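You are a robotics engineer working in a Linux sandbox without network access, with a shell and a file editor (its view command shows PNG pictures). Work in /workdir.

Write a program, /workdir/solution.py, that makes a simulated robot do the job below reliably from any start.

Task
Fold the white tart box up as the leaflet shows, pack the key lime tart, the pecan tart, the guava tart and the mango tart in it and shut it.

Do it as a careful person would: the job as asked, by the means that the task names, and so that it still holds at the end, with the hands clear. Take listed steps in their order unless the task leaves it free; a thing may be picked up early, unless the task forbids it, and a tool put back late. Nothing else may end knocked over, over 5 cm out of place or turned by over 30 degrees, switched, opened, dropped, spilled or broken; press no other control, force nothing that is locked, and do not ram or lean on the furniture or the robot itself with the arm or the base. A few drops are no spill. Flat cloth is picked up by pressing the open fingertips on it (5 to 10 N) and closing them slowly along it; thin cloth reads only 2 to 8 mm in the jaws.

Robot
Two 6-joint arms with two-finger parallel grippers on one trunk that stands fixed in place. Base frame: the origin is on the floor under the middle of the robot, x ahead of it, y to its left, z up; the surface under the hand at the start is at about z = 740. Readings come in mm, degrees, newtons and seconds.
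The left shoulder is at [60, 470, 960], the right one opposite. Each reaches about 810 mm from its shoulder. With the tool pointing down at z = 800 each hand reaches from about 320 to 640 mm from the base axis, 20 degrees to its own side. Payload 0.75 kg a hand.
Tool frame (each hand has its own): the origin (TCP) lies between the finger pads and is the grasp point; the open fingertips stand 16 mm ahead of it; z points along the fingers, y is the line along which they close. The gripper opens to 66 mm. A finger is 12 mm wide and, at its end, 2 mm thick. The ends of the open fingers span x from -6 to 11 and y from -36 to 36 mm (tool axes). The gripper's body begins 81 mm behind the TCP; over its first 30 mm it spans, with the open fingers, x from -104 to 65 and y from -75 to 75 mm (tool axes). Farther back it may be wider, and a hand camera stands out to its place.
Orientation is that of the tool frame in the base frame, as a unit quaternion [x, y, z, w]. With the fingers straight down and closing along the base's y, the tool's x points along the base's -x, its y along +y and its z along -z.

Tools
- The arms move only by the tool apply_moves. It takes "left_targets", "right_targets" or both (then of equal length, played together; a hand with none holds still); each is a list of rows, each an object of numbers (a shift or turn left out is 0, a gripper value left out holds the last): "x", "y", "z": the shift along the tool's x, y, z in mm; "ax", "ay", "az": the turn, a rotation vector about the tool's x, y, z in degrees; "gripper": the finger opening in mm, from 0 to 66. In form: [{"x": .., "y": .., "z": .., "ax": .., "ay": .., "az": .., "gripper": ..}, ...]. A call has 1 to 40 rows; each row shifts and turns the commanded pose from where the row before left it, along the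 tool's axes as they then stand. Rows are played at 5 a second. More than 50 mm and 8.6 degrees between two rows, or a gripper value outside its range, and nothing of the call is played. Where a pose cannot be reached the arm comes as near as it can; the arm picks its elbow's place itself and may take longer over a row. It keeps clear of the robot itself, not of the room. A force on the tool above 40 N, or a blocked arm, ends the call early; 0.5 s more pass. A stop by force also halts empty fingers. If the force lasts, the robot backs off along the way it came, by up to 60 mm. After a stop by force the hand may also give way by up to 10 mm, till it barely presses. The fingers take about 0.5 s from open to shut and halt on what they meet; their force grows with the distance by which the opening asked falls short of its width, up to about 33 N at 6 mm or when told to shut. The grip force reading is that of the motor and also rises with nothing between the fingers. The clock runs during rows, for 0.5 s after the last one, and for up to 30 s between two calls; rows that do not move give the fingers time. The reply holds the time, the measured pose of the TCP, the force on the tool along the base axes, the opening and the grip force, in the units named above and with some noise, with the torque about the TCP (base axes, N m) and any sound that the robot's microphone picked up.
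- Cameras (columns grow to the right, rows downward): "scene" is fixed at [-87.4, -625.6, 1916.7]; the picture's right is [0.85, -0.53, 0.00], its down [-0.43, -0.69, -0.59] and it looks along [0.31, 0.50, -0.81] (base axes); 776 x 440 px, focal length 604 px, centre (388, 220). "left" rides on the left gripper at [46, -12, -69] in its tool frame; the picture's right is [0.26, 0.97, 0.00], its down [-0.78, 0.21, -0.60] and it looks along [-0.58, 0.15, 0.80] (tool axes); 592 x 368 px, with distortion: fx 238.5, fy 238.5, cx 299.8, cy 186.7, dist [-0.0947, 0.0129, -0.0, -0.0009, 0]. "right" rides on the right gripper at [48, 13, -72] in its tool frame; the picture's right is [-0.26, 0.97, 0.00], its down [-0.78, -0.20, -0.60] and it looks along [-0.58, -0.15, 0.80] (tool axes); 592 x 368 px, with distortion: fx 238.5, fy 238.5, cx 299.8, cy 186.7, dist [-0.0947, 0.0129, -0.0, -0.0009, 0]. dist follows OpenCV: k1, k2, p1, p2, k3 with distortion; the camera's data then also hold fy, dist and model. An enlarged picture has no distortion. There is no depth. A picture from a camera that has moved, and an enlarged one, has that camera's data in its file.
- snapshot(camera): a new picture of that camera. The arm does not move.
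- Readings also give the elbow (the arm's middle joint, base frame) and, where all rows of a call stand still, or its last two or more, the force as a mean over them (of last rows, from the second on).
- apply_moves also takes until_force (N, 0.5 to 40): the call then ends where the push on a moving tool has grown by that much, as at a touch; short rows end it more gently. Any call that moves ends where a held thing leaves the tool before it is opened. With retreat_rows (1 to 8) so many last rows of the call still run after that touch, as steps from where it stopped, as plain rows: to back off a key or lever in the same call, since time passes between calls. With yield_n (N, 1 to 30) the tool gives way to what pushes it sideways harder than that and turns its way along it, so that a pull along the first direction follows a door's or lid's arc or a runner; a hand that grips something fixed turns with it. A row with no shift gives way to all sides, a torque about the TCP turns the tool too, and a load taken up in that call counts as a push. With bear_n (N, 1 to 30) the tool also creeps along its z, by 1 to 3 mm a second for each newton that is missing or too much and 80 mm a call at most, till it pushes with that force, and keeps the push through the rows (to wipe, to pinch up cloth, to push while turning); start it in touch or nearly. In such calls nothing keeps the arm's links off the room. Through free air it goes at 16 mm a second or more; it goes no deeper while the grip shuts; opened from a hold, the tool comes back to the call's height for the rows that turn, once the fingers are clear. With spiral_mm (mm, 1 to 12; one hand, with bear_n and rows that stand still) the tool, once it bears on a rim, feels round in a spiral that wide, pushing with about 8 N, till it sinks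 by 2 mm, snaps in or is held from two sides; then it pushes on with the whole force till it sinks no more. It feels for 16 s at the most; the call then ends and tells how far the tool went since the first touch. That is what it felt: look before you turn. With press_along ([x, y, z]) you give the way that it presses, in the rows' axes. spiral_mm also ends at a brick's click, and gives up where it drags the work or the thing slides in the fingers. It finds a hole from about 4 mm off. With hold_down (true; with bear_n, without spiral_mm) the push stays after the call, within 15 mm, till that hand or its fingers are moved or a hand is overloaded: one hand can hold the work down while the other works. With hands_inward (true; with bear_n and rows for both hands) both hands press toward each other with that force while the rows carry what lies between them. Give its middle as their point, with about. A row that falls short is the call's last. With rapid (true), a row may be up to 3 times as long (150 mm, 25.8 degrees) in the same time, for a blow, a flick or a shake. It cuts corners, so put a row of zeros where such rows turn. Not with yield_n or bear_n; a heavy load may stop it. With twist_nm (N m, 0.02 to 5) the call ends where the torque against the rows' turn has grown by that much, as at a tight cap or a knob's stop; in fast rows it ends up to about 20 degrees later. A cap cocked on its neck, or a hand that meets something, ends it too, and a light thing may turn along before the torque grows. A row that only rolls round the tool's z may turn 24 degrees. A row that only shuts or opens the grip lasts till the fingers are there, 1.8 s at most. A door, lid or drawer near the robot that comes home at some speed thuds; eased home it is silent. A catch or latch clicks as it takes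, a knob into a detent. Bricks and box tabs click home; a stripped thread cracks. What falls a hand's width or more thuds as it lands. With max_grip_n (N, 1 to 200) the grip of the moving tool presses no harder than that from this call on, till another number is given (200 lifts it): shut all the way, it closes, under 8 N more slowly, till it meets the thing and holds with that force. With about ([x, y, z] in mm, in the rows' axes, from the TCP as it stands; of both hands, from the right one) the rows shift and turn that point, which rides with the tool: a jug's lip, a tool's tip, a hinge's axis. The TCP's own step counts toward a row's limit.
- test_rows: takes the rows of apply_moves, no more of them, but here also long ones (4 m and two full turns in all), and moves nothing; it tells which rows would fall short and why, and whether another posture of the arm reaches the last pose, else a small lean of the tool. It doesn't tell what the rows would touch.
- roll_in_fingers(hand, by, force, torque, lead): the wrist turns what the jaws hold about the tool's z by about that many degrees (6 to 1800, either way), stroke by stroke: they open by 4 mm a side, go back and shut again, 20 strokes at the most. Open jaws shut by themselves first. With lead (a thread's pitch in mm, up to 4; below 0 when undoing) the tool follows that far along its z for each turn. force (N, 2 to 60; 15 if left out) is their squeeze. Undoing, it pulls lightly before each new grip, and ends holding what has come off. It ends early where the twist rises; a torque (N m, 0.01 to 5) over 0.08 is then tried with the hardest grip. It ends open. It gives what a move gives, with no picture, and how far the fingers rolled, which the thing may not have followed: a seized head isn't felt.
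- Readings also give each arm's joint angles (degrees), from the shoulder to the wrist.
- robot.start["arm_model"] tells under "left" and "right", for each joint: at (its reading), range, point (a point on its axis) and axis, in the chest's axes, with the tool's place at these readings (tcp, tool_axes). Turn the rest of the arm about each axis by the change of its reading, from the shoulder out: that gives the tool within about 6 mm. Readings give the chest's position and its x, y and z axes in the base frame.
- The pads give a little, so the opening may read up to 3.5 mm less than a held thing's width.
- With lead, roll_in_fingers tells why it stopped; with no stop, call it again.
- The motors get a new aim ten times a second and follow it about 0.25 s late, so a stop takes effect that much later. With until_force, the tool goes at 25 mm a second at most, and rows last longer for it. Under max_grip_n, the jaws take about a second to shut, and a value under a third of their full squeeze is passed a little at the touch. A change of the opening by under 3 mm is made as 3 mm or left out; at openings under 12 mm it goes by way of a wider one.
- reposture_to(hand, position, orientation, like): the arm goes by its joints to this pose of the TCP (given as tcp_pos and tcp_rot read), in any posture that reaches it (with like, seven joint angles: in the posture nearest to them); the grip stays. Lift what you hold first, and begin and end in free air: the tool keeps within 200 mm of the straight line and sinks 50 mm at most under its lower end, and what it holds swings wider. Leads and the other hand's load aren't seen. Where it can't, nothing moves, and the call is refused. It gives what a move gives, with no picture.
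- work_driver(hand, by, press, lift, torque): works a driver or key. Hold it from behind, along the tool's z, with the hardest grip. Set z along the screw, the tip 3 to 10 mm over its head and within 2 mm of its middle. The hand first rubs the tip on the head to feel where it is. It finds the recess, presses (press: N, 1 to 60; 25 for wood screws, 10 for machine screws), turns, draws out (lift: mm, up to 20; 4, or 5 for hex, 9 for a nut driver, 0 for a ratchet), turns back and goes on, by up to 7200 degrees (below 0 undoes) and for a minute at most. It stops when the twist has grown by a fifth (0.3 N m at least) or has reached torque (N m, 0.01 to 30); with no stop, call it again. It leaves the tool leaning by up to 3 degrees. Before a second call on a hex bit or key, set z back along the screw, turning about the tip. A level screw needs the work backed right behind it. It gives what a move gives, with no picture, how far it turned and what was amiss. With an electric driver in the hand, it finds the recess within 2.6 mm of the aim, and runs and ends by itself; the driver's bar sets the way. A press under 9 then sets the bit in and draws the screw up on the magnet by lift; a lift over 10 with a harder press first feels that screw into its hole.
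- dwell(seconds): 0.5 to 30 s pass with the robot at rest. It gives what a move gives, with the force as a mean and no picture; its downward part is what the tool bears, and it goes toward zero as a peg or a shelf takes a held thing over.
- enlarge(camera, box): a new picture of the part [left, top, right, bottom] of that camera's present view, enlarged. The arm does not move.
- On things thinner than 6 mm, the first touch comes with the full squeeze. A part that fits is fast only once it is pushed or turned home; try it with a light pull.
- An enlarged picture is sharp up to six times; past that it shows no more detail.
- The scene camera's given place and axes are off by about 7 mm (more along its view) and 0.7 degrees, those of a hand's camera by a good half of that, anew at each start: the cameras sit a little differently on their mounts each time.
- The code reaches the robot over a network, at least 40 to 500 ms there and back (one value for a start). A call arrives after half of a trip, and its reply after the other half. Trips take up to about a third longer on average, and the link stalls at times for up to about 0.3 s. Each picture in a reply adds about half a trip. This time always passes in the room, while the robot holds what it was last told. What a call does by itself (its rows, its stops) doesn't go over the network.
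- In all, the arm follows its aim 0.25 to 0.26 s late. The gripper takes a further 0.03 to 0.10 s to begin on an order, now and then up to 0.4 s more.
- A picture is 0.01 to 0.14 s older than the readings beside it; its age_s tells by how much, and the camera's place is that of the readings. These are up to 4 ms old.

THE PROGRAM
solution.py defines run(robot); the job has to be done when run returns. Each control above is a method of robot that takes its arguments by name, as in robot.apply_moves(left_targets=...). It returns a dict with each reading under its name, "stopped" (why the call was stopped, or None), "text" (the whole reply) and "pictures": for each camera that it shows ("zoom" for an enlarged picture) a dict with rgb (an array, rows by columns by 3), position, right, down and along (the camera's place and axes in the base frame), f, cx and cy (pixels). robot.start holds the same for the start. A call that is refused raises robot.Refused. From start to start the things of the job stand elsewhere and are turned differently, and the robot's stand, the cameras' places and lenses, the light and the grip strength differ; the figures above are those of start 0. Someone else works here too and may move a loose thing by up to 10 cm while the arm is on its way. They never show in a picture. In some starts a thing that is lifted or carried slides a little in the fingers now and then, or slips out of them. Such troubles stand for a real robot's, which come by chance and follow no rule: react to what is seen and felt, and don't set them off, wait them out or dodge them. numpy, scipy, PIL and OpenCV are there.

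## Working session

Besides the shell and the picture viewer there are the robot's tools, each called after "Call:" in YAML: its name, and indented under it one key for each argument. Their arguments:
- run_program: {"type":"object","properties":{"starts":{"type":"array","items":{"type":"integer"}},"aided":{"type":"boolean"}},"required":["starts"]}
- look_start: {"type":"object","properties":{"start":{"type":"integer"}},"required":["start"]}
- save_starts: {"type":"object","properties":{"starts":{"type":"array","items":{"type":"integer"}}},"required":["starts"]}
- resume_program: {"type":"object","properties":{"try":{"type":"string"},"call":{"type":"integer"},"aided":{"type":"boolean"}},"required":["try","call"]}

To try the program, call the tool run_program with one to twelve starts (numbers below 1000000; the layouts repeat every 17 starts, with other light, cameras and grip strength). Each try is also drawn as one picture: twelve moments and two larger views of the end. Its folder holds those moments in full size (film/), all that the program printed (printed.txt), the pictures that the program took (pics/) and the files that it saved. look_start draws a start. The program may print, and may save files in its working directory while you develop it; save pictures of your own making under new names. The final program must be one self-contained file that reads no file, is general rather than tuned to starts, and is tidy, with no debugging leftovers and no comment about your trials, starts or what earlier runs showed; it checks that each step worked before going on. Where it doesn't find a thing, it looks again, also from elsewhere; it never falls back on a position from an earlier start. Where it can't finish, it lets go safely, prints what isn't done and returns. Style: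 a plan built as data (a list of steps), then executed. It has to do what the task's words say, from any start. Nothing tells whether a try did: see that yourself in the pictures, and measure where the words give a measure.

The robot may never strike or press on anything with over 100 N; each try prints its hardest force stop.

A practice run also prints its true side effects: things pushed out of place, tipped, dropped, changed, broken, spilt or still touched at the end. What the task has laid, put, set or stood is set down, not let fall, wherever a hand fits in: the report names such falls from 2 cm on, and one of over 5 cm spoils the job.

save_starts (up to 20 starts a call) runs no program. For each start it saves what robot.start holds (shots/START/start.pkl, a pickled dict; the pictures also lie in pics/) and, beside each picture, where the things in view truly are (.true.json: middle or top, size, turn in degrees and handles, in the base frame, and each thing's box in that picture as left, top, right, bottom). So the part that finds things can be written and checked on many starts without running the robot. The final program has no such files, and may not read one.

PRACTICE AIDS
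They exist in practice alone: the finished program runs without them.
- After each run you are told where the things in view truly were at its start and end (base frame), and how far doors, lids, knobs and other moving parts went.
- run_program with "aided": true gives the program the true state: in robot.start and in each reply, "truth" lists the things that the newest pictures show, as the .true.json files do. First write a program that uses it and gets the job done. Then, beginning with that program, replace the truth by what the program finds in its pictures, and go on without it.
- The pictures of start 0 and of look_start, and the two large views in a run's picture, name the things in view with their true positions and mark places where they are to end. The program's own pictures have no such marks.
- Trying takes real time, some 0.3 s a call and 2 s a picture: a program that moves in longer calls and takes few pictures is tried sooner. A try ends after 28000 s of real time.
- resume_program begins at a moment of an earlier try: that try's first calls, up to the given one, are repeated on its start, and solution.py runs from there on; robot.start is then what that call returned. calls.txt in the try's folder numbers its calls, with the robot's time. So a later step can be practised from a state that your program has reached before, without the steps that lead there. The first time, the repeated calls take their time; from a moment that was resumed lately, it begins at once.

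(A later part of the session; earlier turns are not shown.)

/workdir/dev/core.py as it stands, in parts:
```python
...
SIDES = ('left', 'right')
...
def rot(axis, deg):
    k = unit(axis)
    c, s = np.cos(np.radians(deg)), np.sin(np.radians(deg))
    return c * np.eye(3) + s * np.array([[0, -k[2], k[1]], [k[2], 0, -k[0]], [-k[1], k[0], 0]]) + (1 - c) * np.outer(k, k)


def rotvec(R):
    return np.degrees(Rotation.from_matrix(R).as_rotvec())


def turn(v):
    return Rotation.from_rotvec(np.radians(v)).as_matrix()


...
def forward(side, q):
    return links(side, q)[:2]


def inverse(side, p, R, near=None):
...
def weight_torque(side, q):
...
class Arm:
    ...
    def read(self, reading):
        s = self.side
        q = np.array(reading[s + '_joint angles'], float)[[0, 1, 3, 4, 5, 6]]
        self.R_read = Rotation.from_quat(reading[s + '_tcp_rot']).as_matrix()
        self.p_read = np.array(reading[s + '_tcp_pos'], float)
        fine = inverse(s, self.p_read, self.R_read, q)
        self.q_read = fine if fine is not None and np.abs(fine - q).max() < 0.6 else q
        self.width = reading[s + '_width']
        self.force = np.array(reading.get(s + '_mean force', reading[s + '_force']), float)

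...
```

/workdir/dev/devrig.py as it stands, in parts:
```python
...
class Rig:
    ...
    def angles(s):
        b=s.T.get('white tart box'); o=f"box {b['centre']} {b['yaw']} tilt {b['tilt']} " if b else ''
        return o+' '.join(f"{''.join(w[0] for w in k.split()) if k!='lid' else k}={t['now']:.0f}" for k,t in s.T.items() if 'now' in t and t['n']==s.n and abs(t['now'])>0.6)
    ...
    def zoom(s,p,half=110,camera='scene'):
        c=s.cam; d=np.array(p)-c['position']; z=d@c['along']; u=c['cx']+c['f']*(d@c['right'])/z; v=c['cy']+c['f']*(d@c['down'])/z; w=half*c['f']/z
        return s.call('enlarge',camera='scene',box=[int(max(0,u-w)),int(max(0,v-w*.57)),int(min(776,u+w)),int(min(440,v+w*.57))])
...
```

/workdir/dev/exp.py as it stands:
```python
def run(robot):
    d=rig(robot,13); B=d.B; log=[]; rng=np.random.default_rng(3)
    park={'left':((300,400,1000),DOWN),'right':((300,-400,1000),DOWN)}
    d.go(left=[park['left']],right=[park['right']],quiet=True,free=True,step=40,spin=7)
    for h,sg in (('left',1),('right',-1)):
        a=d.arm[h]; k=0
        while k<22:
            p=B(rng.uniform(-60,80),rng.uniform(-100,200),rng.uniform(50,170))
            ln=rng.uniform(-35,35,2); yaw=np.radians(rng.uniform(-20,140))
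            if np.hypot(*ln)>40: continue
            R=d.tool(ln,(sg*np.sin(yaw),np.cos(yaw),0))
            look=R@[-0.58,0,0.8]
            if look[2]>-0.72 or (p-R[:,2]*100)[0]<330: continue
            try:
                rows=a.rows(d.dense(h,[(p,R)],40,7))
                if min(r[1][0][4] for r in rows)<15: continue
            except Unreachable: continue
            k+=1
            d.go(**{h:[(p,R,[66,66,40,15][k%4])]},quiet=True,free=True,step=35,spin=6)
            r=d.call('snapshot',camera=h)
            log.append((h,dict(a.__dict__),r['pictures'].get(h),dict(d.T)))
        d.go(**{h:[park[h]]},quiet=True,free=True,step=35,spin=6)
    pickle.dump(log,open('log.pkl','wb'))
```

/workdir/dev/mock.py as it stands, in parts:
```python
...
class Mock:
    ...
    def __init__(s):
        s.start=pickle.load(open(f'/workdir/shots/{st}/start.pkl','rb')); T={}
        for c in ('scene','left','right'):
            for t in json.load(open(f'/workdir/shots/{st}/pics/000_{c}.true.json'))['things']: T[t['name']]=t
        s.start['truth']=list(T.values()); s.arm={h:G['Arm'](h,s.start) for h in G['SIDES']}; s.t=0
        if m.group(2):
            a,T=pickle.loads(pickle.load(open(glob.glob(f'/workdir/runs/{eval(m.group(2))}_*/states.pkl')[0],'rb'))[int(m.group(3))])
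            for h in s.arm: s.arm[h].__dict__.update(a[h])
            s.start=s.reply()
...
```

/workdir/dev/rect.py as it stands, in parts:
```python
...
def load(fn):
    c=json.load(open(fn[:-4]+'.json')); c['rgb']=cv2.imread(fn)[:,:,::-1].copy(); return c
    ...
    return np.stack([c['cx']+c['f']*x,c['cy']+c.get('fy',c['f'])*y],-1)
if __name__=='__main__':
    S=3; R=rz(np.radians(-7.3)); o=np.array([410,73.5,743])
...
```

```bash
cd /workdir; cat > dev/vision.py <<'E'


# ---------------------------------------------------------------- the box

CARD = 3.


def _both(half):
    return half + [(-x, y) for x, y in half[::-1]]


def _panels():
    """name: (parent, a point on the crease, its axis, outline), all in the flat blank's axes: x across, y toward the lid."""
    P = {'base': (None, None, None, _both([(91.4, -83.2), (91.4, 79.8)])),
         'front': ('base', (0, -83.2), -X, _both([(92.6, -136.2), (92.6, -83.2)])),
         'rim': ('front', (0, -136.2), -X, _both([(88.4, -143.1), (88.4, -136.2)])),
         'inner': ('rim', (0, -143.1), -X, _both([(32.8, -192.7), (34.8, -195.6), (65.8, -195.6), (67.8, -192.7),
                                                 (85.6, -192.7), (88.4, -143.1)])),
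         'back': ('base', (0, 79.8), X, _both([(91.2, 79.8), (91.2, 132.9)])),
         'lid': ('back', (0, 132.9), X, _both([(87.3, 132.9), (87.3, 286)])),
         'flap': ('lid', (0, 286), X, _both([(82, 286), (70.3, 331.2)]))}
    for s, tag in ((1, '+'), (-1, '-')):
        def own(points):
            return [(s * x, y) for x, y in points[::s]]
        P['side' + tag] = ('base', (s * 91.4, 0), -s * Y, own([(91.4, -80.2), (144.2, -80.2), (144.2, 76.6), (91.4, 76.6)]))
        P['front ear' + tag] = ('side' + tag, (0, -80), -X, own([(94.7, -138.7), (132, -138.7), (142, -119), (142, -80), (94.7, -80)]))
        P['back ear' + tag] = ('side' + tag, (0, 76.4), X, own([(94.7, 76.4), (142, 76.4), (142, 116.7), (132.3, 136.7), (94.7, 136.7)]))
        P['wing' + tag] = ('lid', (s * 86.8, 0), -s * Y, own([(86.8, 139.3), (97.7, 142.6), (104.5, 147.5), (114, 159), (122.3, 172),
                                                            (131.1, 188.4), (131.1, 262), (86.8, 278.8)]))
    return P


PANELS = _panels()


def fold(angles):
    """For each panel, the turn and shift that take it from the flat blank to where it is at these crease angles."""
    out = {}
    for name, (parent, point, axis, _) in PANELS.items():
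        if parent is None:
            out[name] = np.eye(3), np.zeros(3)
        else:
            R, t = out[parent]
            Q, c = rot(axis, angles.get(name, 0.)), np.r_[point, CARD / 2]
            out[name] = R @ Q, t + R @ (c - Q @ c)
    return out


def _rim_samples(spacing=4.):
    """Points along the cut edges of the blank: panel, place and outward direction."""
    outlines = {n: np.array(p[3], np.float32) for n, p in PANELS.items()}
    out = []
    for name, poly in outlines.items():
        for a, b in zip(poly, np.roll(poly, -1, 0)):
            length = np.linalg.norm(b - a)
            normal = np.array([b[1] - a[1], a[0] - b[0]]) / length
            count = int(length / spacing)
            for k in range(count):
                p = a + (b - a) * (k + 0.5) / count
                probe = tuple(map(float, p + normal))
                if all(cv2.pointPolygonTest(o, probe, False) < 0 for o in outlines.values()):
                    gap = all(cv2.pointPolygonTest(o, tuple(map(float, p + 6 * normal)), False) < 0 for o in outlines.values())
                    out.append((name, np.r_[p, 0], np.r_[normal, 0], gap))
    return [np.array(c) for c in zip(*out)]


RIM_PANEL, RIM_POINT, RIM_NORMAL, RIM_OPEN = _rim_samples()


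class View:
    """A picture with its camera."""

    def __init__(self, picture):
        self.rgb = np.asarray(picture['rgb'], np.float32)
        self.p = np.array(picture['position'], float)
        self.R = turn(rotvec(np.column_stack([picture[k] for k in ('right', 'down', 'along')])))
        self.f = np.array([picture['f'], picture.get('fy', picture['f'])], float)
        self.c = np.array([picture['cx'], picture['cy']], float) - 0.5
        self.dist = np.array(picture.get('dist', np.zeros(5)), float)

    def pixels(self, local):
        z = np.maximum(local[..., 2], 1e-3)
        x, y = local[..., 0] / z, local[..., 1] / z
        k1, k2, p1, p2, k3 = self.dist
        r = np.minimum(x * x + y * y, 6.)
        k = 1 + r * (k1 + r * (k2 + r * k3))
        return np.stack([x * k + 2 * p1 * x * y + p2 * (r + 2 * x * x), y * k + p1 * (r + 2 * y * y) + 2 * p2 * x * y], -1) * self.f + self.c

    def project(self, points):
        return self.pixels((points - self.p) @ self.R)

    def rays(self, uv):
        uv = np.asarray(uv, float)
        guess = (uv - self.c) / self.f
        for _ in range(12):
            local = np.concatenate([guess, np.ones(guess.shape[:-1] + (1,))], -1)
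            guess = guess + (uv - self.pixels(local)) / self.f
        return local @ self.R.T

    def on_level(self, uv, z):
        d = self.rays(uv)
        return self.p + d * ((z - self.p[2]) / d[..., 2])[..., None]

    def inside(self, uv, margin=2):
        h, w = self.rgb.shape[:2]
        return (uv[..., 0] > margin) & (uv[..., 1] > margin) & (uv[..., 0] < w - 1 - margin) & (uv[..., 1] < h - 1 - margin)

    def sample(self, uv, image=None):
        uv = np.clip(uv, -9999, 9999).astype(np.float32)
        return cv2.remap(self.rgb if image is None else image, uv[..., 0], uv[..., 1], cv2.INTER_LINEAR, borderMode=cv2.BORDER_REPLICATE)
E
cat > dev/cal.py <<'E'
import sys,pickle,glob
exec(open('/workdir/dev/core.py').read()+open('/workdir/dev/vision.py').read())
np.set_printoptions(precision=2,suppress=True,linewidth=190)
NAMES={'front wall':(0,-83.2),'wall top':(0,-136.2),'inner wall':(0,-143.1),'right side':(91.4,-1.7),'left side':(-91.4,-1.7),'back wall':(0,79.8),'lid':(0,132.9),'lid flap':(0,286),'right front ear':(118.8,-80),'left front ear':(-118.8,-80),'right back ear':(118.8,76.4),'left back ear':(-118.8,76.4),'right lid wing':(86.8,209.4),'left lid wing':(-86.8,209.4)}
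def truepose(T):
    A=np.array([NAMES[k] for k in NAMES if k in T]); Bp=np.array([T[k]['pivot'][:2] for k in NAMES if k in T])
    a,b=A-A.mean(0),Bp-Bp.mean(0); yaw=np.degrees(np.arctan2((a[:,0]*b[:,1]-a[:,1]*b[:,0]).sum(),(a*b).sum())); R=rot(Z,yaw)
    return np.r_[Bp.mean(0)-R[:2,:2]@A.mean(0),740],R
def edges(v,P,N,reach):
    uv=v.project(P); t=v.project(P+np.cross(Z,N))-uv; n=np.c_[t[:,1],-t[:,0]]; n/=np.linalg.norm(n,axis=1)[:,None]+1e-9
    n*=np.sign(((v.project(P+N)-uv)*n).sum(1))[:,None]
    s=np.arange(-reach-4,reach+4.01,0.5); L=uv[:,None]+n[:,None]*s[None,:,None]; C=v.sample(L); G=C[...,1]
    white=np.percentile(v.rgb[...,1],90)
    k=np.arange(8,len(s)-8); inn=G[:,k-5]; out=C[:,k+7]
    ok=(inn>0.65*white)&(out[...,0]>1.35*out[...,1])&(out[...,0]>0.2*white)&v.inside(L[:,k],3)
    g=(G[:,k-1]-G[:,k+1])*ok*(1-0.3*np.abs(s[k])/reach); j=g.argmax(1); good=g.max(1)>0.08*white
    i=np.arange(len(P)); kk=k[j]; off=np.arange(-4,5); w=np.maximum(G[i[:,None],kk[:,None]+off-1]-G[i[:,None],kk[:,None]+off+1],0)**2
    d=s[kk]+0.5*(w*off).sum(1)/(w.sum(1)+1e-9)
    return good,uv+n*d[:,None],n
def fitcam(v,o,Rb,pivot):
    P=(RIM_POINT[RIM_OPEN]+[0,0,3])@Rb.T+o; N=RIM_NORMAL[RIM_OPEN]@Rb.T; p0,R0=v.p.copy(),v.R.copy(); x=np.zeros(6)
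    def put(x): D=turn(x[3:]); v.p=pivot+x[:3]+D@(p0-pivot); v.R=D@R0
    for reach in (30,20,12,6,3,3):
        put(x); good,uv,n=edges(v,P,N,reach)
        def res(x): put(x); return np.r_[((v.project(P[good])-uv[good])*n[good]).sum(1),x[:3]/8*reach/6,x[3:]/5*reach/6]
        r=least_squares(res,x,loss='cauchy',f_scale=reach/6); x=r.x
    put(x); J=r.jac; return x,good.sum(),np.std(r.fun[:-6]),np.sqrt(np.diag(np.linalg.inv(J.T@J)))*0.3
if __name__=='__main__':
  out=[]
  for f in sorted(glob.glob(f'runs/{sys.argv[1]}_*/log.pkl')):
    log=pickle.load(open(f,'rb')); o,Rb=truepose(log[-1][3]); print(f,o,rotvec(Rb))
    for i,(h,a,pic,T) in enumerate(log):
        v=View(pic); R=a['R_read']; p=a['p_read']; x,n,rms,sd=fitcam(v,o,Rb,p)
        out.append((f,h,a,x,n,rms,sd,pic['position'],View(pic).R))
        if i%3==0: print(h[0],n,round(rms,2),'dp',x[:3],'dR',x[3:],'tool dp',R.T@x[:3],'dR',R.T@x[3:],'sd',sd[:3].max().round(2),'q',a['q_read'].round())
  pickle.dump(out,open('/tmp/cal.pkl','wb'))
E
python3 dev/cal.py 010
```

```text
runs/010_start13/log.pkl [409.91  73.99 740.  ] [ 0.    0.   -7.21]
l 173 0.34 dp [ 0.01  0.92 -4.58] dR [-1.98  3.16 -2.2 ] tool dp [-1.14  1.3   4.34] dR [ 1.84 -1.05  3.78] sd 0.27 q [ 42.  44.  60.  -8. 105. -47.]
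l 150 0.22 dp [ 2.61 -0.51 -2.3 ] dR [-1.16  0.79 -2.7 ] tool dp [-2.25  1.88  1.94] dR [1.4  0.4  2.67] sd 0.41 q [42. 34. 68. 13. 78. -3.]
l 61 0.08 dp [-0.01  0.05 -4.14] dR [ 1.12  1.09 -1.72] tool dp [-0.31 -1.24  3.94] dR [1.29 0.05 1.93] sd 0.97 q [ 51.  39.  75. -15.  55. -54.]
l 147 0.42 dp [-0.1   0.67 -4.3 ] dR [ 0.11  1.4  -1.97] tool dp [ 0.23 -0.98  4.23] dR [ 1.2  -0.48  2.05] sd 0.2 q [ 42.  31.  87. -12.  57. -51.]
l 152 0.13 dp [ 0.43  1.74 -5.58] dR [ 0.88  1.82 -2.  ] tool dp [ 0.56 -1.79  5.55] dR [ 1.51 -0.34  2.38] sd 0.34 q [ 48.  37.  71. -22.  65. -50.]
l 158 0.19 dp [ 1.27  2.01 -6.7 ] dR [ 0.5   3.33 -2.58] tool dp [-1.27  0.3   6.99] dR [ 1.72 -0.39  3.86] sd 0.33 q [ 60.  60.  30. -23. 109. -44.]
l 101 0.21 dp [ 3.93  2.73 -5.68] dR [ 1.41  2.3  -2.22] tool dp [1.09 1.94 7.09] dR [1.63 0.98 2.93] sd 0.5 q [ 61.  41.  59. -24.  79.  -6.]
l 88 0.17 dp [ 3.53  3.93 -2.12] dR [-1.47 -0.01 -2.59] tool dp [-4.14  3.9   0.29] dR [1.08 1.02 2.58] sd 0.72 q [37. 42. 66. 21. 66. 36.]
r 133 0.18 dp [-1.32 -5.5   4.79] dR [-0.71  1.44 -1.87] tool dp [ 5.34  0.32 -5.13] dR [-1.45  1.09  1.67] sd 0.23 q [ 53.  57.  48. -12.  65. -36.]
r 188 0.18 dp [ 0.84 -7.06  4.1 ] dR [-0.85  1.28 -2.14] tool dp [ 7.    1.46 -4.03] dR [-1.73  0.72  1.85] sd 0.16 q [ 62.  41.  67. -16.  62. -50.]
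r 171 0.16 dp [ 0.55 -3.31  6.25] dR [-1.07  1.8  -1.67] tool dp [ 1.18 -2.68 -6.45] dR [-0.24  2.02  1.74] sd 0.2 q [59. 50. 59. -0. 66. 17.]
r 144 0.13 dp [ 6.74 -2.92  8.05] dR [-0.23  2.18 -0.22] tool dp [ -1.1    1.26 -10.77] dR [0.65 1.82 1.05] sd 0.34 q [41. 53. 47. 36. 91. 62.]
r 145 0.18 dp [ 2.86 -3.38  6.13] dR [-0.12  2.46 -0.91] tool dp [-2.76  1.21 -6.93] dR [0.85 1.5  1.98] sd 0.11 q [51. 39. 84. 28. 36. 56.]
r 200 0.24 dp [ 0.01 -4.87  5.28] dR [-0.93  1.16 -1.91] tool dp [ 5.83  0.68 -4.15] dR [-1.83  0.82  1.35] sd 0.14 q [ 65.  57.  38. -18.  88. -43.]
r 114 0.23 dp [ 3.03 -4.74  7.01] dR [-0.41  2.36 -0.35] tool dp [-2.17  0.09 -8.72] dR [0.88 1.69 1.5 ] sd 0.48 q [46. 66. 25. 26. 73. 61.]
runs/010_start6/log.pkl [416.94  78.12 740.  ] [0.   0.   1.27]
l 196 0.35 dp [ 2.33 -0.63 -4.95] dR [-3.92  2.53 -3.92] tool dp [-2.9   3.35  3.27] dR [ 0.97 -2.07  5.65] sd 0.3 q [ 41.  43.  62.  -4. 105. -40.]
l 154 0.19 dp [ 2.52  2.17 -0.2 ] dR [-2.72 -0.52 -4.26] tool dp [-0.84  3.19 -0.49] dR [ 1.95 -1.03  4.58] sd 0.39 q [42. 33. 70. 13. 76.  4.]
l 62 0.14 dp [ 1.33 -4.3   1.9 ] dR [ 0.08  0.62 -4.28] tool dp [-3.66  2.93 -1.39] dR [ 0.26 -1.38  4.09] sd 1.06 q [ 51.  40.  72. -17.  57. -47.]
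l 103 0.28 dp [ 3.52  3.06 -0.42] dR [-1.94  2.29 -4.47] tool dp [-1.47  4.26  1.28] dR [ 2.65 -0.01  4.68] sd 0.76 q [ 39.  38.  69. -12.  77.  11.]
l 201 0.22 dp [ 2.45 -0.15 -1.24] dR [-1.93  0.96 -4.48] tool dp [-1.19  2.17  1.2 ] dR [ 1.03 -1.65  4.58] sd 0.28 q [ 34.  31.  74.  -6.  80. -33.]
l 113 0.37 dp [ 2.84 -2.22 -1.58] dR [-2.3   1.54 -4.11] tool dp [-2.99  2.41  0.87] dR [ 0.98 -1.83  4.5 ] sd 0.13 q [ 42.  37.  86.  -7.  69. -34.]
l 111 0.19 dp [2.01 0.58 0.77] dR [-0.1   2.32 -4.55] tool dp [-0.34  2.2   0.1 ] dR [ 1.94 -0.96  4.63] sd 0.76 q [ 60.  45.  52. -23.  84.  -1.]
l 72 0.1 dp [-0.74  5.44  0.14] dR [-2.35 -1.86 -3.81] tool dp [-0.51  5.09 -1.98] dR [2.15 0.16 4.34] sd 0.96 q [36. 39. 71. 21. 62. 42.]
r 127 0.18 dp [-4.05  1.55  0.11] dR [ 0.26  0.24 -1.84] tool dp [-2.33  3.52 -1.02] dR [-0.15  0.2   1.86] sd 0.33 q [ 52.  61.  39. -10.  68. -47.]
r 152 0.29 dp [-1.74 -0.53 -1.62] dR [ 0.65  0.86 -1.44] tool dp [-1.34  2.    0.33] dR [-0.5  -0.25  1.71] sd 0.3 q [ 65.  65.  34. -27.  58. -67.]
r 127 0.16 dp [-3.17  2.17 -0.93] dR [ 1.17 -1.08 -1.42] tool dp [-1.67  3.4  -1.11] dR [ 0.62 -0.43  1.99] sd 0.68 q [ 60.  67.  29. -30.  83. -18.]
r 135 0.21 dp [1.44 4.13 0.03] dR [-0.42 -1.31 -1.97] tool dp [-2.34  3.65 -0.58] dR [ 0.73 -0.87  2.12] sd 0.2 q [60. 56. 38. -6. 92. 47.]
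r 161 0.16 dp [-2.92  2.58  0.49] dR [-0.51  0.1  -2.13] tool dp [-1.71  3.53  0.07] dR [0.25 0.28 2.16] sd 0.26 q [ 47.  54.  32.   8.  91. -27.]
r 160 0.16 dp [-3.13  0.98 -2.49] dR [ 0.52  0.92 -1.3 ] tool dp [-3.02  2.64  0.94] dR [-0.52 -0.2   1.57] sd 0.36 q [ 52.  45.  70. -20.  38. -67.]
r 144 0.22 dp [1.74 2.69 0.36] dR [-0.98 -0.   -1.8 ] tool dp [-0.81  3.07  0.54] dR [ 0.72 -0.88  1.71] sd 0.14 q [48. 48. 61. 16. 58. 59.]
```

```bash
cd /workdir; cat > dev/cal2.py <<'E'
import sys; sys.path.insert(0,'dev')
from cal import *
D=pickle.load(open('/tmp/cal.pkl','rb'))
for f in sorted({d[0] for d in D}):
  log=pickle.load(open(f,'rb')); o,Rb=truepose(log[-1][3])
  for h in SIDES:
    L=[]
    for (hh,a,pic,T),d in zip(log,[d for d in D if d[0]==f]):
        if hh!=h or d[4]<70 or d[5]>0.5: continue
        v=View(pic); x=d[3]; p0,R0=v.p.copy(),v.R.copy(); Dm=turn(x[3:]); v.p=a['p_read']+x[:3]+Dm@(p0-a['p_read']); v.R=Dm@R0
        P=(RIM_POINT[RIM_OPEN]+[0,0,3])@Rb.T+o; N=RIM_NORMAL[RIM_OPEN]@Rb.T
        good,uv,n=edges(v,P,N,2); r=((v.project(P)-uv)*n).sum(1); good&=np.abs(r)<0.7
        L.append((a,v,p0,R0,P[good][::2],uv[good][::2],n[good][::2],v.p.copy(),v.R.copy()))
    def model(x,a):
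        q=a['q_read']; g=weight_torque(h,q); p,R=forward(h,q); p1,R1=forward(h,q+x[:6]+x[6:12]*g+x[12:18]*a['way'])
        return p,R,p1+x[18:21]+R1@x[27:30],R1
    def cam(x,l):
        p,R,p1,R1=model(x,l[0]); return p1+R1@(R.T@(l[2]-p)+x[21:24]),R1@turn(x[24:27])@R.T@l[3]
    for name,sig in (('offs',np.r_[[3]*6,[1e-4]*12,[1e-3]*3,[3]*3,[.4]*3,[1e-3]*3]),('offs+sag',np.r_[[3]*6,[1]*6,[1e-4]*6,[1e-3]*3,[3]*3,[.4]*3,[1e-3]*3]),('+shift',np.r_[[3]*6,[1]*6,[1e-4]*6,[20]*3,[3]*3,[.4]*3,[1e-3]*3]),('+backlash',np.r_[[3]*6,[1]*6,[.5]*6,[20]*3,[3]*3,[.4]*3,[1e-3]*3]),('tool',np.r_[[1e-4]*18,[20]*3,[10]*3,[5]*3,[1e-3]*3])):
        def res(z):
            x=z*sig; out=[z*0.3]
            for l in L:
                v=l[1]; v.p,v.R=cam(x,l); out.append(((v.project(l[4])-l[5])*l[6]).sum(1))
            return np.concatenate(out)
        r=least_squares(res,np.zeros(30),max_nfev=15); x=r.x*sig
        tipe=[]
        for l in L:
            p,R=cam(x,l); tip=model(x,l[0])[2]; tipe.append(l[7]+l[8]@R.T@(tip-p)-tip)
        print(f[5:16],h,len(L),name,'px',r.fun.std().round(2),'tip rms',np.sqrt(np.mean(np.square(tipe),0)))
        if name in('+shift','+backlash'): print('     off',x[:6],'sag',x[6:12],'bl',x[12:18],'shift',x[18:21],'cam',x[21:27])
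E
time python3 dev/cal2.py
```

```text
010_start13 left 21 offs px 0.57 tip rms [1.21 0.97 0.61]
010_start13 left 21 offs+sag px 0.49 tip rms [1.15 0.98 0.55]
010_start13 left 21 +shift px 0.41 tip rms [1.27 0.99 0.54]
     off [-0.69 -0.66  0.21  1.97  0.77 -3.77] sag [ 0.    0.04  0.03 -0.15  0.08 -0.  ] bl [-0. -0. -0.  0. -0. -0.] shift [ 3.45  1.05 -2.21] cam [-4.25  0.42  1.92 -0.34  0.19  0.04]
010_start13 left 21 +backlash px 0.4 tip rms [1.25 1.   0.52]
     off [-0.69 -0.77  0.25  1.97  0.77 -3.77] sag [ 0.    0.05  0.03 -0.15 -0.09  0.  ] bl [-0.02 -0.01 -0.01  0.01 -0.02  0.  ] shift [ 3.52  1.   -3.01] cam [-4.28  0.38  1.34 -0.34  0.19  0.04]
010_start13 left 21 tool px 2.94 tip rms [3.   2.07 1.74]
010_start13 right 22 offs px 0.64 tip rms [1.04 0.85 0.61]
010_start13 right 22 offs+sag px 0.53 tip rms [1.01 0.82 0.63]
010_start13 right 22 +shift px 0.31 tip rms [0.42 0.63 0.62]
     off [-0.42  0.02 -0.53  0.96  1.67  0.23] sag [ 0.   -0.    0.11 -0.12 -0.18 -0.  ] bl [-0.  0. -0. -0.  0. -0.] shift [ 5.09  1.71 -2.69] cam [ 0.82  2.86 -8.83  0.07  0.24  0.67]
010_start13 right 22 +backlash px 0.3 tip rms [0.4  0.59 0.6 ]
     off [-0.38  0.22 -0.71  0.95  1.63  0.4 ] sag [ 0.   -0.02  0.15 -0.18 -0.18 -0.  ] bl [-0.01  0.   -0.01 -0.01 -0.   -0.01] shift [ 5.24  1.36 -2.38] cam [ 0.81  2.72 -8.94  0.05  0.25  0.54]
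010_start13 right 22 tool px 1.98 tip rms [3.25 1.87 1.61]
010_start6/ left 21 offs px 0.8 tip rms [1.32 1.48 0.74]
010_start6/ left 21 offs+sag px 0.71 tip rms [1.43 1.38 0.73]
010_start6/ left 21 +shift px 0.49 tip rms [1.44 0.96 0.45]
     off [-0.54  0.67 -0.85  1.49 -0.87 -5.37] sag [-0.   -0.06  0.12  0.37  0.31  0.  ] bl [-0.  0. -0.  0.  0.  0.] shift [-6.79  1.29  1.5 ] cam [-0.77  7.03  2.46  0.35 -0.03  0.2 ]
010_start6/ left 21 +backlash px 0.46 tip rms [1.4  1.03 0.43]
     off [-0.49  0.74 -0.53  1.51 -0.87 -5.25] sag [-0.   -0.07  0.07  0.51  0.59 -0.  ] bl [-0.    0.   -0.03  0.01  0.01  0.01] shift [-6.1   1.36  2.29] cam [-0.69  7.28  3.02  0.37 -0.05  0.29]
010_start6/ left 21 tool px 2.3 tip rms [2.65 3.17 1.48]
010_start6/ right 22 offs px 0.5 tip rms [1.13 0.62 0.65]
010_start6/ right 22 offs+sag px 0.41 tip rms [1.05 0.72 0.7 ]
010_start6/ right 22 +shift px 0.3 tip rms [0.64 0.61 0.62]
     off [ 0.28  0.46 -0.35 -0.69  0.64  2.25] sag [ 0.   -0.03  0.06  0.08 -0.08 -0.  ] bl [-0. -0.  0.  0. -0.  0.] shift [ 2.37  1.98 -0.75] cam [-0.47  3.36 -1.88 -0.19 -0.65  0.17]
010_start6/ right 22 +backlash px 0.29 tip rms [0.64 0.61 0.64]
     off [ 0.29  0.47 -0.47 -0.67  0.64  2.09] sag [-0.   -0.03  0.08  0.1  -0.08 -0.  ] bl [-0.   -0.    0.   -0.    0.    0.01] shift [ 2.51  1.95 -0.64] cam [-0.47  3.51 -1.97 -0.18 -0.64  0.33]
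010_start6/ right 22 tool px 1.27 tip rms [1.2  1.13 0.87]
real	0m51.374s
user	1m7.561s
sys	0m0.223s
```

```bash
cd /workdir; cat > dev/fing.py <<'E'
import sys; sys.path.insert(0,'dev')
from cal import *
CAM={('13','left'):[-4.25,0.42,1.92,-0.34,0.19,0.04],('13','right'):[0.82,2.86,-8.83,0.07,0.24,0.67],('6','left'):[-0.77,7.03,2.46,0.35,-0.03,0.2],('6','right'):[-0.47,3.36,-1.88,-0.19,-0.65,0.17]}
rows=[]
for st,h in (('13','right'),('6','left')):
    log=[l for l in pickle.load(open(f'runs/010_start{st}/log.pkl','rb')) if l[0]==h]
    row=[]
    for w in (66,40):
        L=[l for l in log if abs(l[1]['width']-w)<1]; im=np.max([l[2]['rgb'] for l in L],0)
        _,a,pic,_=L[0]; v=View(pic); R=a['R_read']; x=np.array(CAM[st,h]); print(R.T@(v.p-a['p_read']),rotvec(R.T@v.R),a['width'])
        v.p=R.T@(v.p-a['p_read'])+x[:3]; v.R=turn(x[3:])@R.T@v.R
        im=(255*(im/255.)**0.5).astype(np.uint8); im=cv2.resize(im,None,fx=2.6,fy=2.6,interpolation=cv2.INTER_CUBIC)
        for s in (1,-1):
            for P in ([6,0,16],[-6,0,16],[6,2,16],[-6,0,0],[11,0,0],[-6,0,-20],[-6,0,-40]):
                u=(v.project(np.array([P[0],s*(a['width']/2+P[1]),P[2]],float))+0.5)*2.6; cv2.circle(im,tuple(map(int,u)),2,(255,0,0),-1)
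        row.append(im[220:720,380:1180,::-1])
    rows.append(np.hstack(row))
cv2.imwrite('/tmp/a.png',np.vstack(rows))
E
python3 dev/fing.py
```

```text
[ 47.56  12.15 -72.5 ] [-25.65 -33.42 100.57] 65.9
[ 48.01  12.1  -72.64] [-25.52 -33.49 100.47] 40.0
[ 47.2  -12.22 -73.01] [-31.25 -23.92  72.52] 65.9
[ 48.   -13.59 -72.32] [-31.21 -24.26  72.14] 40.0
```

View /tmp/a.png

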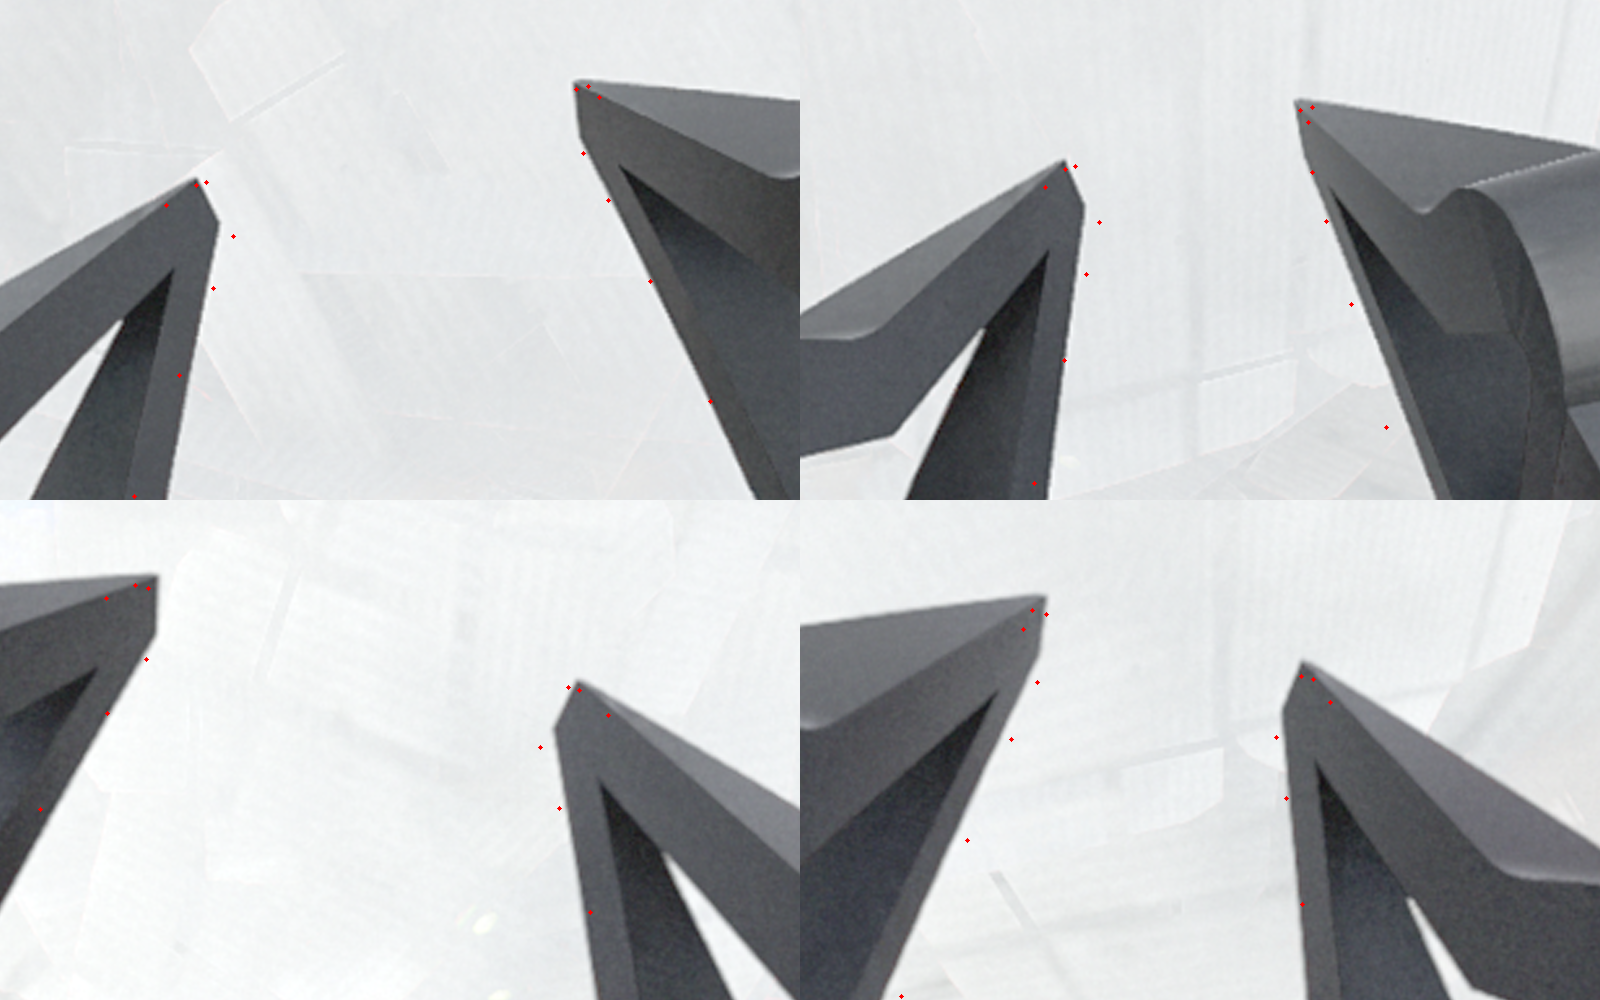

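```bash
cd /workdir; cat > dev/cal3.py <<'E'
import sys; sys.path.insert(0,'dev')
from cal import *
for i in range(0,17,3):
    s=pickle.load(open(f'shots/{i}/start.pkl','rb'))
    for h in SIDES:
        v=View(s['pictures'][h]); R=Rotation.from_quat(s[h+'_tcp_rot']).as_matrix(); print(h,R.T@(v.p-s[h+'_tcp_pos']),rotvec(R.T@v.R),end=' | ')
    print()
D=pickle.load(open('/tmp/cal.pkl','rb')); OUT={}
for f in sorted({d[0] for d in D}):
  log=pickle.load(open(f,'rb')); o,Rb=truepose(log[-1][3]); st=f.split('start')[1].split('/')[0]; s=pickle.load(open(f'shots/{st}/start.pkl','rb'))
  for h in SIDES:
    v=View(s['pictures'][h]); R=Rotation.from_quat(s[h+'_tcp_rot']).as_matrix(); mp,mR=R.T@(v.p-s[h+'_tcp_pos']),R.T@v.R
    L=[]
    for (hh,a,pic,T),d in zip(log,[d for d in D if d[0]==f]):
        if hh!=h or d[4]<70 or d[5]>0.5: continue
        v=View(pic); x=d[3]; p0,R0=v.p.copy(),v.R.copy(); Dm=turn(x[3:]); v.p=a['p_read']+x[:3]+Dm@(p0-a['p_read']); v.R=Dm@R0
        Rt=R0@mR.T; q=inverse(h,p0-Rt@mp,Rt,a['q_read'])
        P=(RIM_POINT[RIM_OPEN]+[0,0,3])@Rb.T+o; N=RIM_NORMAL[RIM_OPEN]@Rb.T
        good,uv,n=edges(v,P,N,2); r=((v.project(P)-uv)*n).sum(1); good&=np.abs(r)<0.7
        L.append(((q,weight_torque(h,q),a['way']),v,p0,R0,P[good][::2],uv[good][::2],n[good][::2],v.p.copy(),v.R.copy()))
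    def model(x,a):
        q,g,way=a; p1,R1=forward(h,q+x[:6]+x[6:12]*g+x[12:18]*way)
        return p1+x[18:21],R1
    def cam(x,l):
        p1,R1=model(x,l[0]); return p1+R1@(mp+x[21:24]),R1@turn(x[24:27])@mR
    for name,sig in (('+shift',np.r_[[3]*6,[1e-4]*12,[20]*3,[5]*3,[.5]*3]),('+backlash',np.r_[[3]*6,[1]*6,[.5]*6,[20]*3,[5]*3,[.5]*3]),('+sag',np.r_[[3]*6,[1]*6,[1e-4]*6,[20]*3,[5]*3,[.5]*3])):
        def res(z):
            x=z*sig; out=[z*0.3]
            for l in L:
                v=l[1]; v.p,v.R=cam(x,l); out.append(((v.project(l[4])-l[5])*l[6]).sum(1))
            return np.concatenate(out)
        r=least_squares(res,np.zeros(27),max_nfev=15); x=r.x*sig
        tipe=[]
        for l in L:
            p,R=cam(x,l); tip=model(x,l[0])[0]; tipe.append(l[7]+l[8]@R.T@(tip-p)-tip)
        print(st,h,len(L),name,'px',r.fun.std().round(2),'tip rms',np.sqrt(np.mean(np.square(tipe),0)))
        if name!='+shift': print('     off',x[:6],'sag',x[6:12],'bl',x[12:18],'shift',x[18:21],'cam',x[21:27])
    OUT[st,h]=(mp+x[21:24],turn(x[24:27])@mR)
pickle.dump(OUT,open('/tmp/mount.pkl','wb'))
E
time python3 dev/cal3.py
```

```text
left [ 45.99 -12.96 -69.09] [-31.15 -23.9   72.41] | right [ 48.29  12.81 -73.47] [-25.62 -33.29 100.79] | 
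left [ 47.25 -13.28 -72.52] [-31.11 -23.93  72.48] | right [ 48.36  13.   -73.47] [-25.59 -33.32 100.85] | 
left [ 48.11 -13.42 -72.78] [-31.17 -24.    72.33] | right [ 48.01  12.75 -72.95] [-25.75 -33.45 100.79] | 
left [ 48.45 -13.68 -72.51] [-31.09 -23.93  72.45] | right [ 47.91  12.75 -73.24] [-25.68 -33.25 100.79] | 
left [ 49.05 -12.03 -72.16] [-31.13 -23.94  72.41] | right [ 48.36  13.01 -73.32] [-25.66 -33.41 100.79] | 
left [ 49.   -12.57 -72.44] [-31.14 -24.02  72.48] | right [ 48.04  12.61 -73.22] [-25.55 -33.45 100.8 ] | 
13 left 21 +shift px 0.44 tip rms [1.5  0.96 0.59]
13 left 21 +backlash px 0.4 tip rms [1.25 1.01 0.52]
     off [-0.66 -0.8   0.27  1.95  0.75 -3.68] sag [ 0.    0.05  0.04 -0.12 -0.06 -0.  ] bl [-0.01 -0.01 -0.01  0.01 -0.02 -0.  ] shift [ 3.67  1.05 -2.93] cam [-4.23  0.55  1.52 -0.31  0.18  0.11]
13 left 21 +sag px 0.41 tip rms [1.26 1.   0.53]
     off [-0.66 -0.76  0.26  1.95  0.76 -3.68] sag [-0.    0.04  0.03 -0.14  0.07 -0.  ] bl [-0. -0. -0.  0. -0. -0.] shift [ 3.65  1.09 -2.47] cam [-4.22  0.55  1.95 -0.31  0.19  0.11]
13 right 22 +shift px 0.32 tip rms [0.44 0.6  0.62]
13 right 22 +backlash px 0.3 tip rms [0.4  0.59 0.6 ]
     off [-0.39  0.22 -0.71  0.95  1.63  0.93] sag [-0.   -0.02  0.15 -0.18 -0.18  0.  ] bl [-0.01  0.   -0.01 -0.01 -0.01 -0.01] shift [ 5.19  1.37 -2.31] cam [ 0.93  2.26 -8.89  0.06  0.25  0.01]
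13 right 22 +sag px 0.31 tip rms [0.41 0.63 0.62]
     off [-0.42  0.03 -0.54  0.96  1.66  0.9 ] sag [ 0.   -0.01  0.12 -0.12 -0.19  0.  ] bl [-0.  0. -0. -0.  0. -0.] shift [ 5.06  1.68 -2.59] cam [ 0.98  2.28 -8.8   0.07  0.24  0.01]
6 left 21 +shift px 0.51 tip rms [1.6  0.91 0.49]
6 left 21 +backlash px 0.46 tip rms [1.43 1.04 0.43]
     off [-0.46  0.7  -0.54  1.51 -0.84 -5.43] sag [-0.   -0.07  0.07  0.48  0.57 -0.  ] bl [-0.    0.01 -0.03  0.01  0.01  0.01] shift [-5.94  1.42  2.02] cam [-0.69  7.18  3.05  0.37 -0.07  0.09]
6 left 21 +sag px 0.48 tip rms [1.47 0.97 0.45]
     off [-0.52  0.61 -0.83  1.49 -0.84 -5.46] sag [-0.   -0.06  0.12  0.36  0.3  -0.  ] bl [-0.  0. -0.  0.  0.  0.] shift [-6.62  1.33  1.19] cam [-0.77  7.01  2.51  0.36 -0.05  0.09]
6 right 22 +shift px 0.31 tip rms [0.66 0.66 0.57]
6 right 22 +backlash px 0.29 tip rms [0.64 0.61 0.63]
     off [ 0.27  0.47 -0.47 -0.67  0.64  2.37] sag [-0.   -0.03  0.09  0.11 -0.12  0.  ] bl [-0.   -0.    0.   -0.    0.    0.01] shift [ 2.41  2.1  -0.67] cam [-0.39  3.29 -1.95 -0.18 -0.65  0.04]
6 right 22 +sag px 0.29 tip rms [0.64 0.61 0.61]
     off [ 0.26  0.47 -0.39 -0.68  0.64  2.36] sag [ 0.   -0.03  0.07  0.08 -0.13  0.  ] bl [-0. -0.  0.  0. -0.  0.] shift [ 2.26  2.13 -0.81] cam [-0.43  3.28 -1.88 -0.19 -0.65  0.04]
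real	0m7.500s
user	0m13.685s
sys	0m0.128s
```

```bash
cd /workdir; cat > dev/cal4.py <<'E'
import sys; sys.path.insert(0,'dev')
from cal import *
D=pickle.load(open('/tmp/cal.pkl','rb')); OUT={}
for f in sorted({d[0] for d in D}):
  log=pickle.load(open(f,'rb')); o,Rb=truepose(log[-1][3]); st=f.split('start')[1].split('/')[0]; s=pickle.load(open(f'shots/{st}/start.pkl','rb'))
  for h in SIDES:
    A=np.vstack([np.c_[a['R_read'],np.eye(3)] for hh,a,pic,T in log if hh==h]); b=np.concatenate([pic['position']-a['p_read'] for hh,a,pic,T in log if hh==h])
    m=np.linalg.lstsq(A,b,rcond=None)[0]; print(st,h,'mount',m,'rms',(A@m-b).std().round(2))
    v=View(s['pictures'][h]); R=Rotation.from_quat(s[h+'_tcp_rot']).as_matrix(); mp,mR=np.array([48,13*(1 if h=='right' else -1),-73.]),R.T@v.R
    L=[]
    for (hh,a,pic,T),d in zip(log,[d for d in D if d[0]==f]):
        if hh!=h or d[4]<70 or d[5]>0.5: continue
        v=View(pic); x=d[3]; p0,R0=v.p.copy(),v.R.copy(); Dm=turn(x[3:]); v.p=a['p_read']+x[:3]+Dm@(p0-a['p_read']); v.R=Dm@R0
        q=inverse(h,a['p_read'],R0@mR.T,a['q_read'])
        P=(RIM_POINT[RIM_OPEN]+[0,0,3])@Rb.T+o; N=RIM_NORMAL[RIM_OPEN]@Rb.T
        good,uv,n=edges(v,P,N,2); r=((v.project(P)-uv)*n).sum(1); good&=np.abs(r)<0.7
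        L.append(((q,weight_torque(h,q),a['way']),v,p0,R0,P[good][::2],uv[good][::2],n[good][::2],v.p.copy(),v.R.copy()))
    qm=np.mean([l[0][0] for l in L],0)
    def model(x,a):
        q,g,way=a; u=(q-qm)/57.3; p1,R1=forward(h,q+x[:6]+x[6:12]*u+x[12:18]*u*u)
        p,R=forward(h,q)
        return p1+x[18:21]+x[27]*(p-p1)+x[28:37].reshape(3,3)@(p-o)/100,R1
    def cam(x,l):
        p1,R1=model(x,l[0]); return p1+R1@(mp+x[21:24]),R1@turn(x[24:27])@mR
    e=1e-4
    for name,sig in (('offs',np.r_[[3]*6,[e]*12,[20]*3,[5]*3,[.5]*3,e,[e]*9]),('partial',np.r_[[3]*6,[e]*12,[20]*3,[5]*3,[.5]*3,1,[e]*9]),('gain',np.r_[[3]*6,[1]*6,[e]*6,[20]*3,[5]*3,[.5]*3,e,[e]*9]),('quad',np.r_[[3]*6,[1]*12,[20]*3,[5]*3,[.5]*3,e,[e]*9]),('affine',np.r_[[3]*6,[e]*12,[20]*3,[5]*3,[.5]*3,1,[1]*9])):
        def res(z):
            x=z*sig; out=[z*0.3]
            for l in L:
                v=l[1]; v.p,v.R=cam(x,l); out.append(((v.project(l[4])-l[5])*l[6]).sum(1))
            return np.concatenate(out)
        r=least_squares(res,np.zeros(37),max_nfev=15); x=r.x*sig
        tipe=[]
        for l in L:
            p,R=cam(x,l); tip=model(x,l[0])[0]; tipe.append(l[7]+l[8]@R.T@(tip-p)-tip)
        print('  ',name,'px',r.fun.std().round(2),'tip rms',np.sqrt(np.mean(np.square(tipe),0)),'cam',x[21:24],x[27].round(2), x[6:12] if name=='gain' else '')
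E
time python3 dev/cal4.py
```

```text
13 left mount [ 48.4  -12.69 -72.59   0.44   0.42  -0.06] rms 0.38
   offs px 0.51 tip rms [1.5  1.12 0.57] cam [-3.61  0.79  3.13] -0.0 
   partial px 0.5 tip rms [1.41 1.21 0.56] cam [-3.34  1.46  3.17] -0.2 
   gain px 0.47 tip rms [1.19 1.23 0.51] cam [-4.08  0.82  2.4 ] -0.0 [-0.26 -0.15 -0.08  0.17 -0.11 -0.05]
   quad px 0.45 tip rms [1.13 1.22 0.5 ] cam [-4.01  0.8   2.71] -0.0 
   affine px 0.45 tip rms [1.17 1.25 0.54] cam [-3.65  1.56  2.83] -0.15 
13 right mount [ 48.34  12.76 -72.7    0.02   0.07   0.37] rms 0.35
   offs px 0.4 tip rms [0.43 0.5  0.76] cam [ 1.05  1.94 -7.66] -0.0 
   partial px 0.4 tip rms [0.43 0.49 0.76] cam [ 1.04  1.94 -7.66] -0.0 
   gain px 0.38 tip rms [0.42 0.34 0.72] cam [ 0.59  2.04 -7.66] 0.0 [-0.18 -0.19 -0.15  0.05 -0.17 -0.02]
   quad px 0.37 tip rms [0.41 0.35 0.68] cam [ 0.5   2.07 -7.49] 0.0 
   affine px 0.35 tip rms [0.47 0.34 0.73] cam [ 0.57  2.13 -7.11] 0.04 
6 left mount [ 48.34 -12.66 -72.36   0.1   -0.83   0.2 ] rms 0.35
   offs px 0.53 tip rms [1.58 0.99 0.52] cam [-0.67  6.94  1.57] 0.0 
   partial px 0.52 tip rms [1.47 0.97 0.56] cam [-1.49  6.67  1.24] 0.2 
   gain px 0.48 tip rms [1.5  1.08 0.44] cam [-0.78  7.34  2.72] 0.0 [-0.26 -0.47 -0.09 -0.07 -0.27 -0.06]
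   quad px 0.47 tip rms [1.48 1.11 0.44] cam [-0.74  7.38  2.96] 0.0 
   affine px 0.36 tip rms [0.95 1.   0.43] cam [-0.63  6.7   0.07] 0.19 
6 right mount [ 48.07  12.81 -71.76  -0.1   -0.07   1.36] rms 0.4
   offs px 0.42 tip rms [0.83 0.78 0.67] cam [-0.48  3.25 -0.45] -0.0 
   partial px 0.42 tip rms [0.83 0.77 0.69] cam [-0.6   3.24 -0.53] -0.12 
   gain px 0.4 tip rms [0.8  0.75 0.7 ] cam [-0.57  3.08 -0.1 ] -0.0 [-0.26 -0.2  -0.2  -0.15 -0.07 -0.04]
   quad px 0.39 tip rms [0.8  0.78 0.71] cam [-0.54  3.12 -0.2 ] -0.0 
   affine px 0.37 tip rms [0.72 0.62 0.66] cam [-0.53  3.18 -0.67] -0.17 
real	0m32.295s
user	0m49.300s
sys	0m0.112s
```

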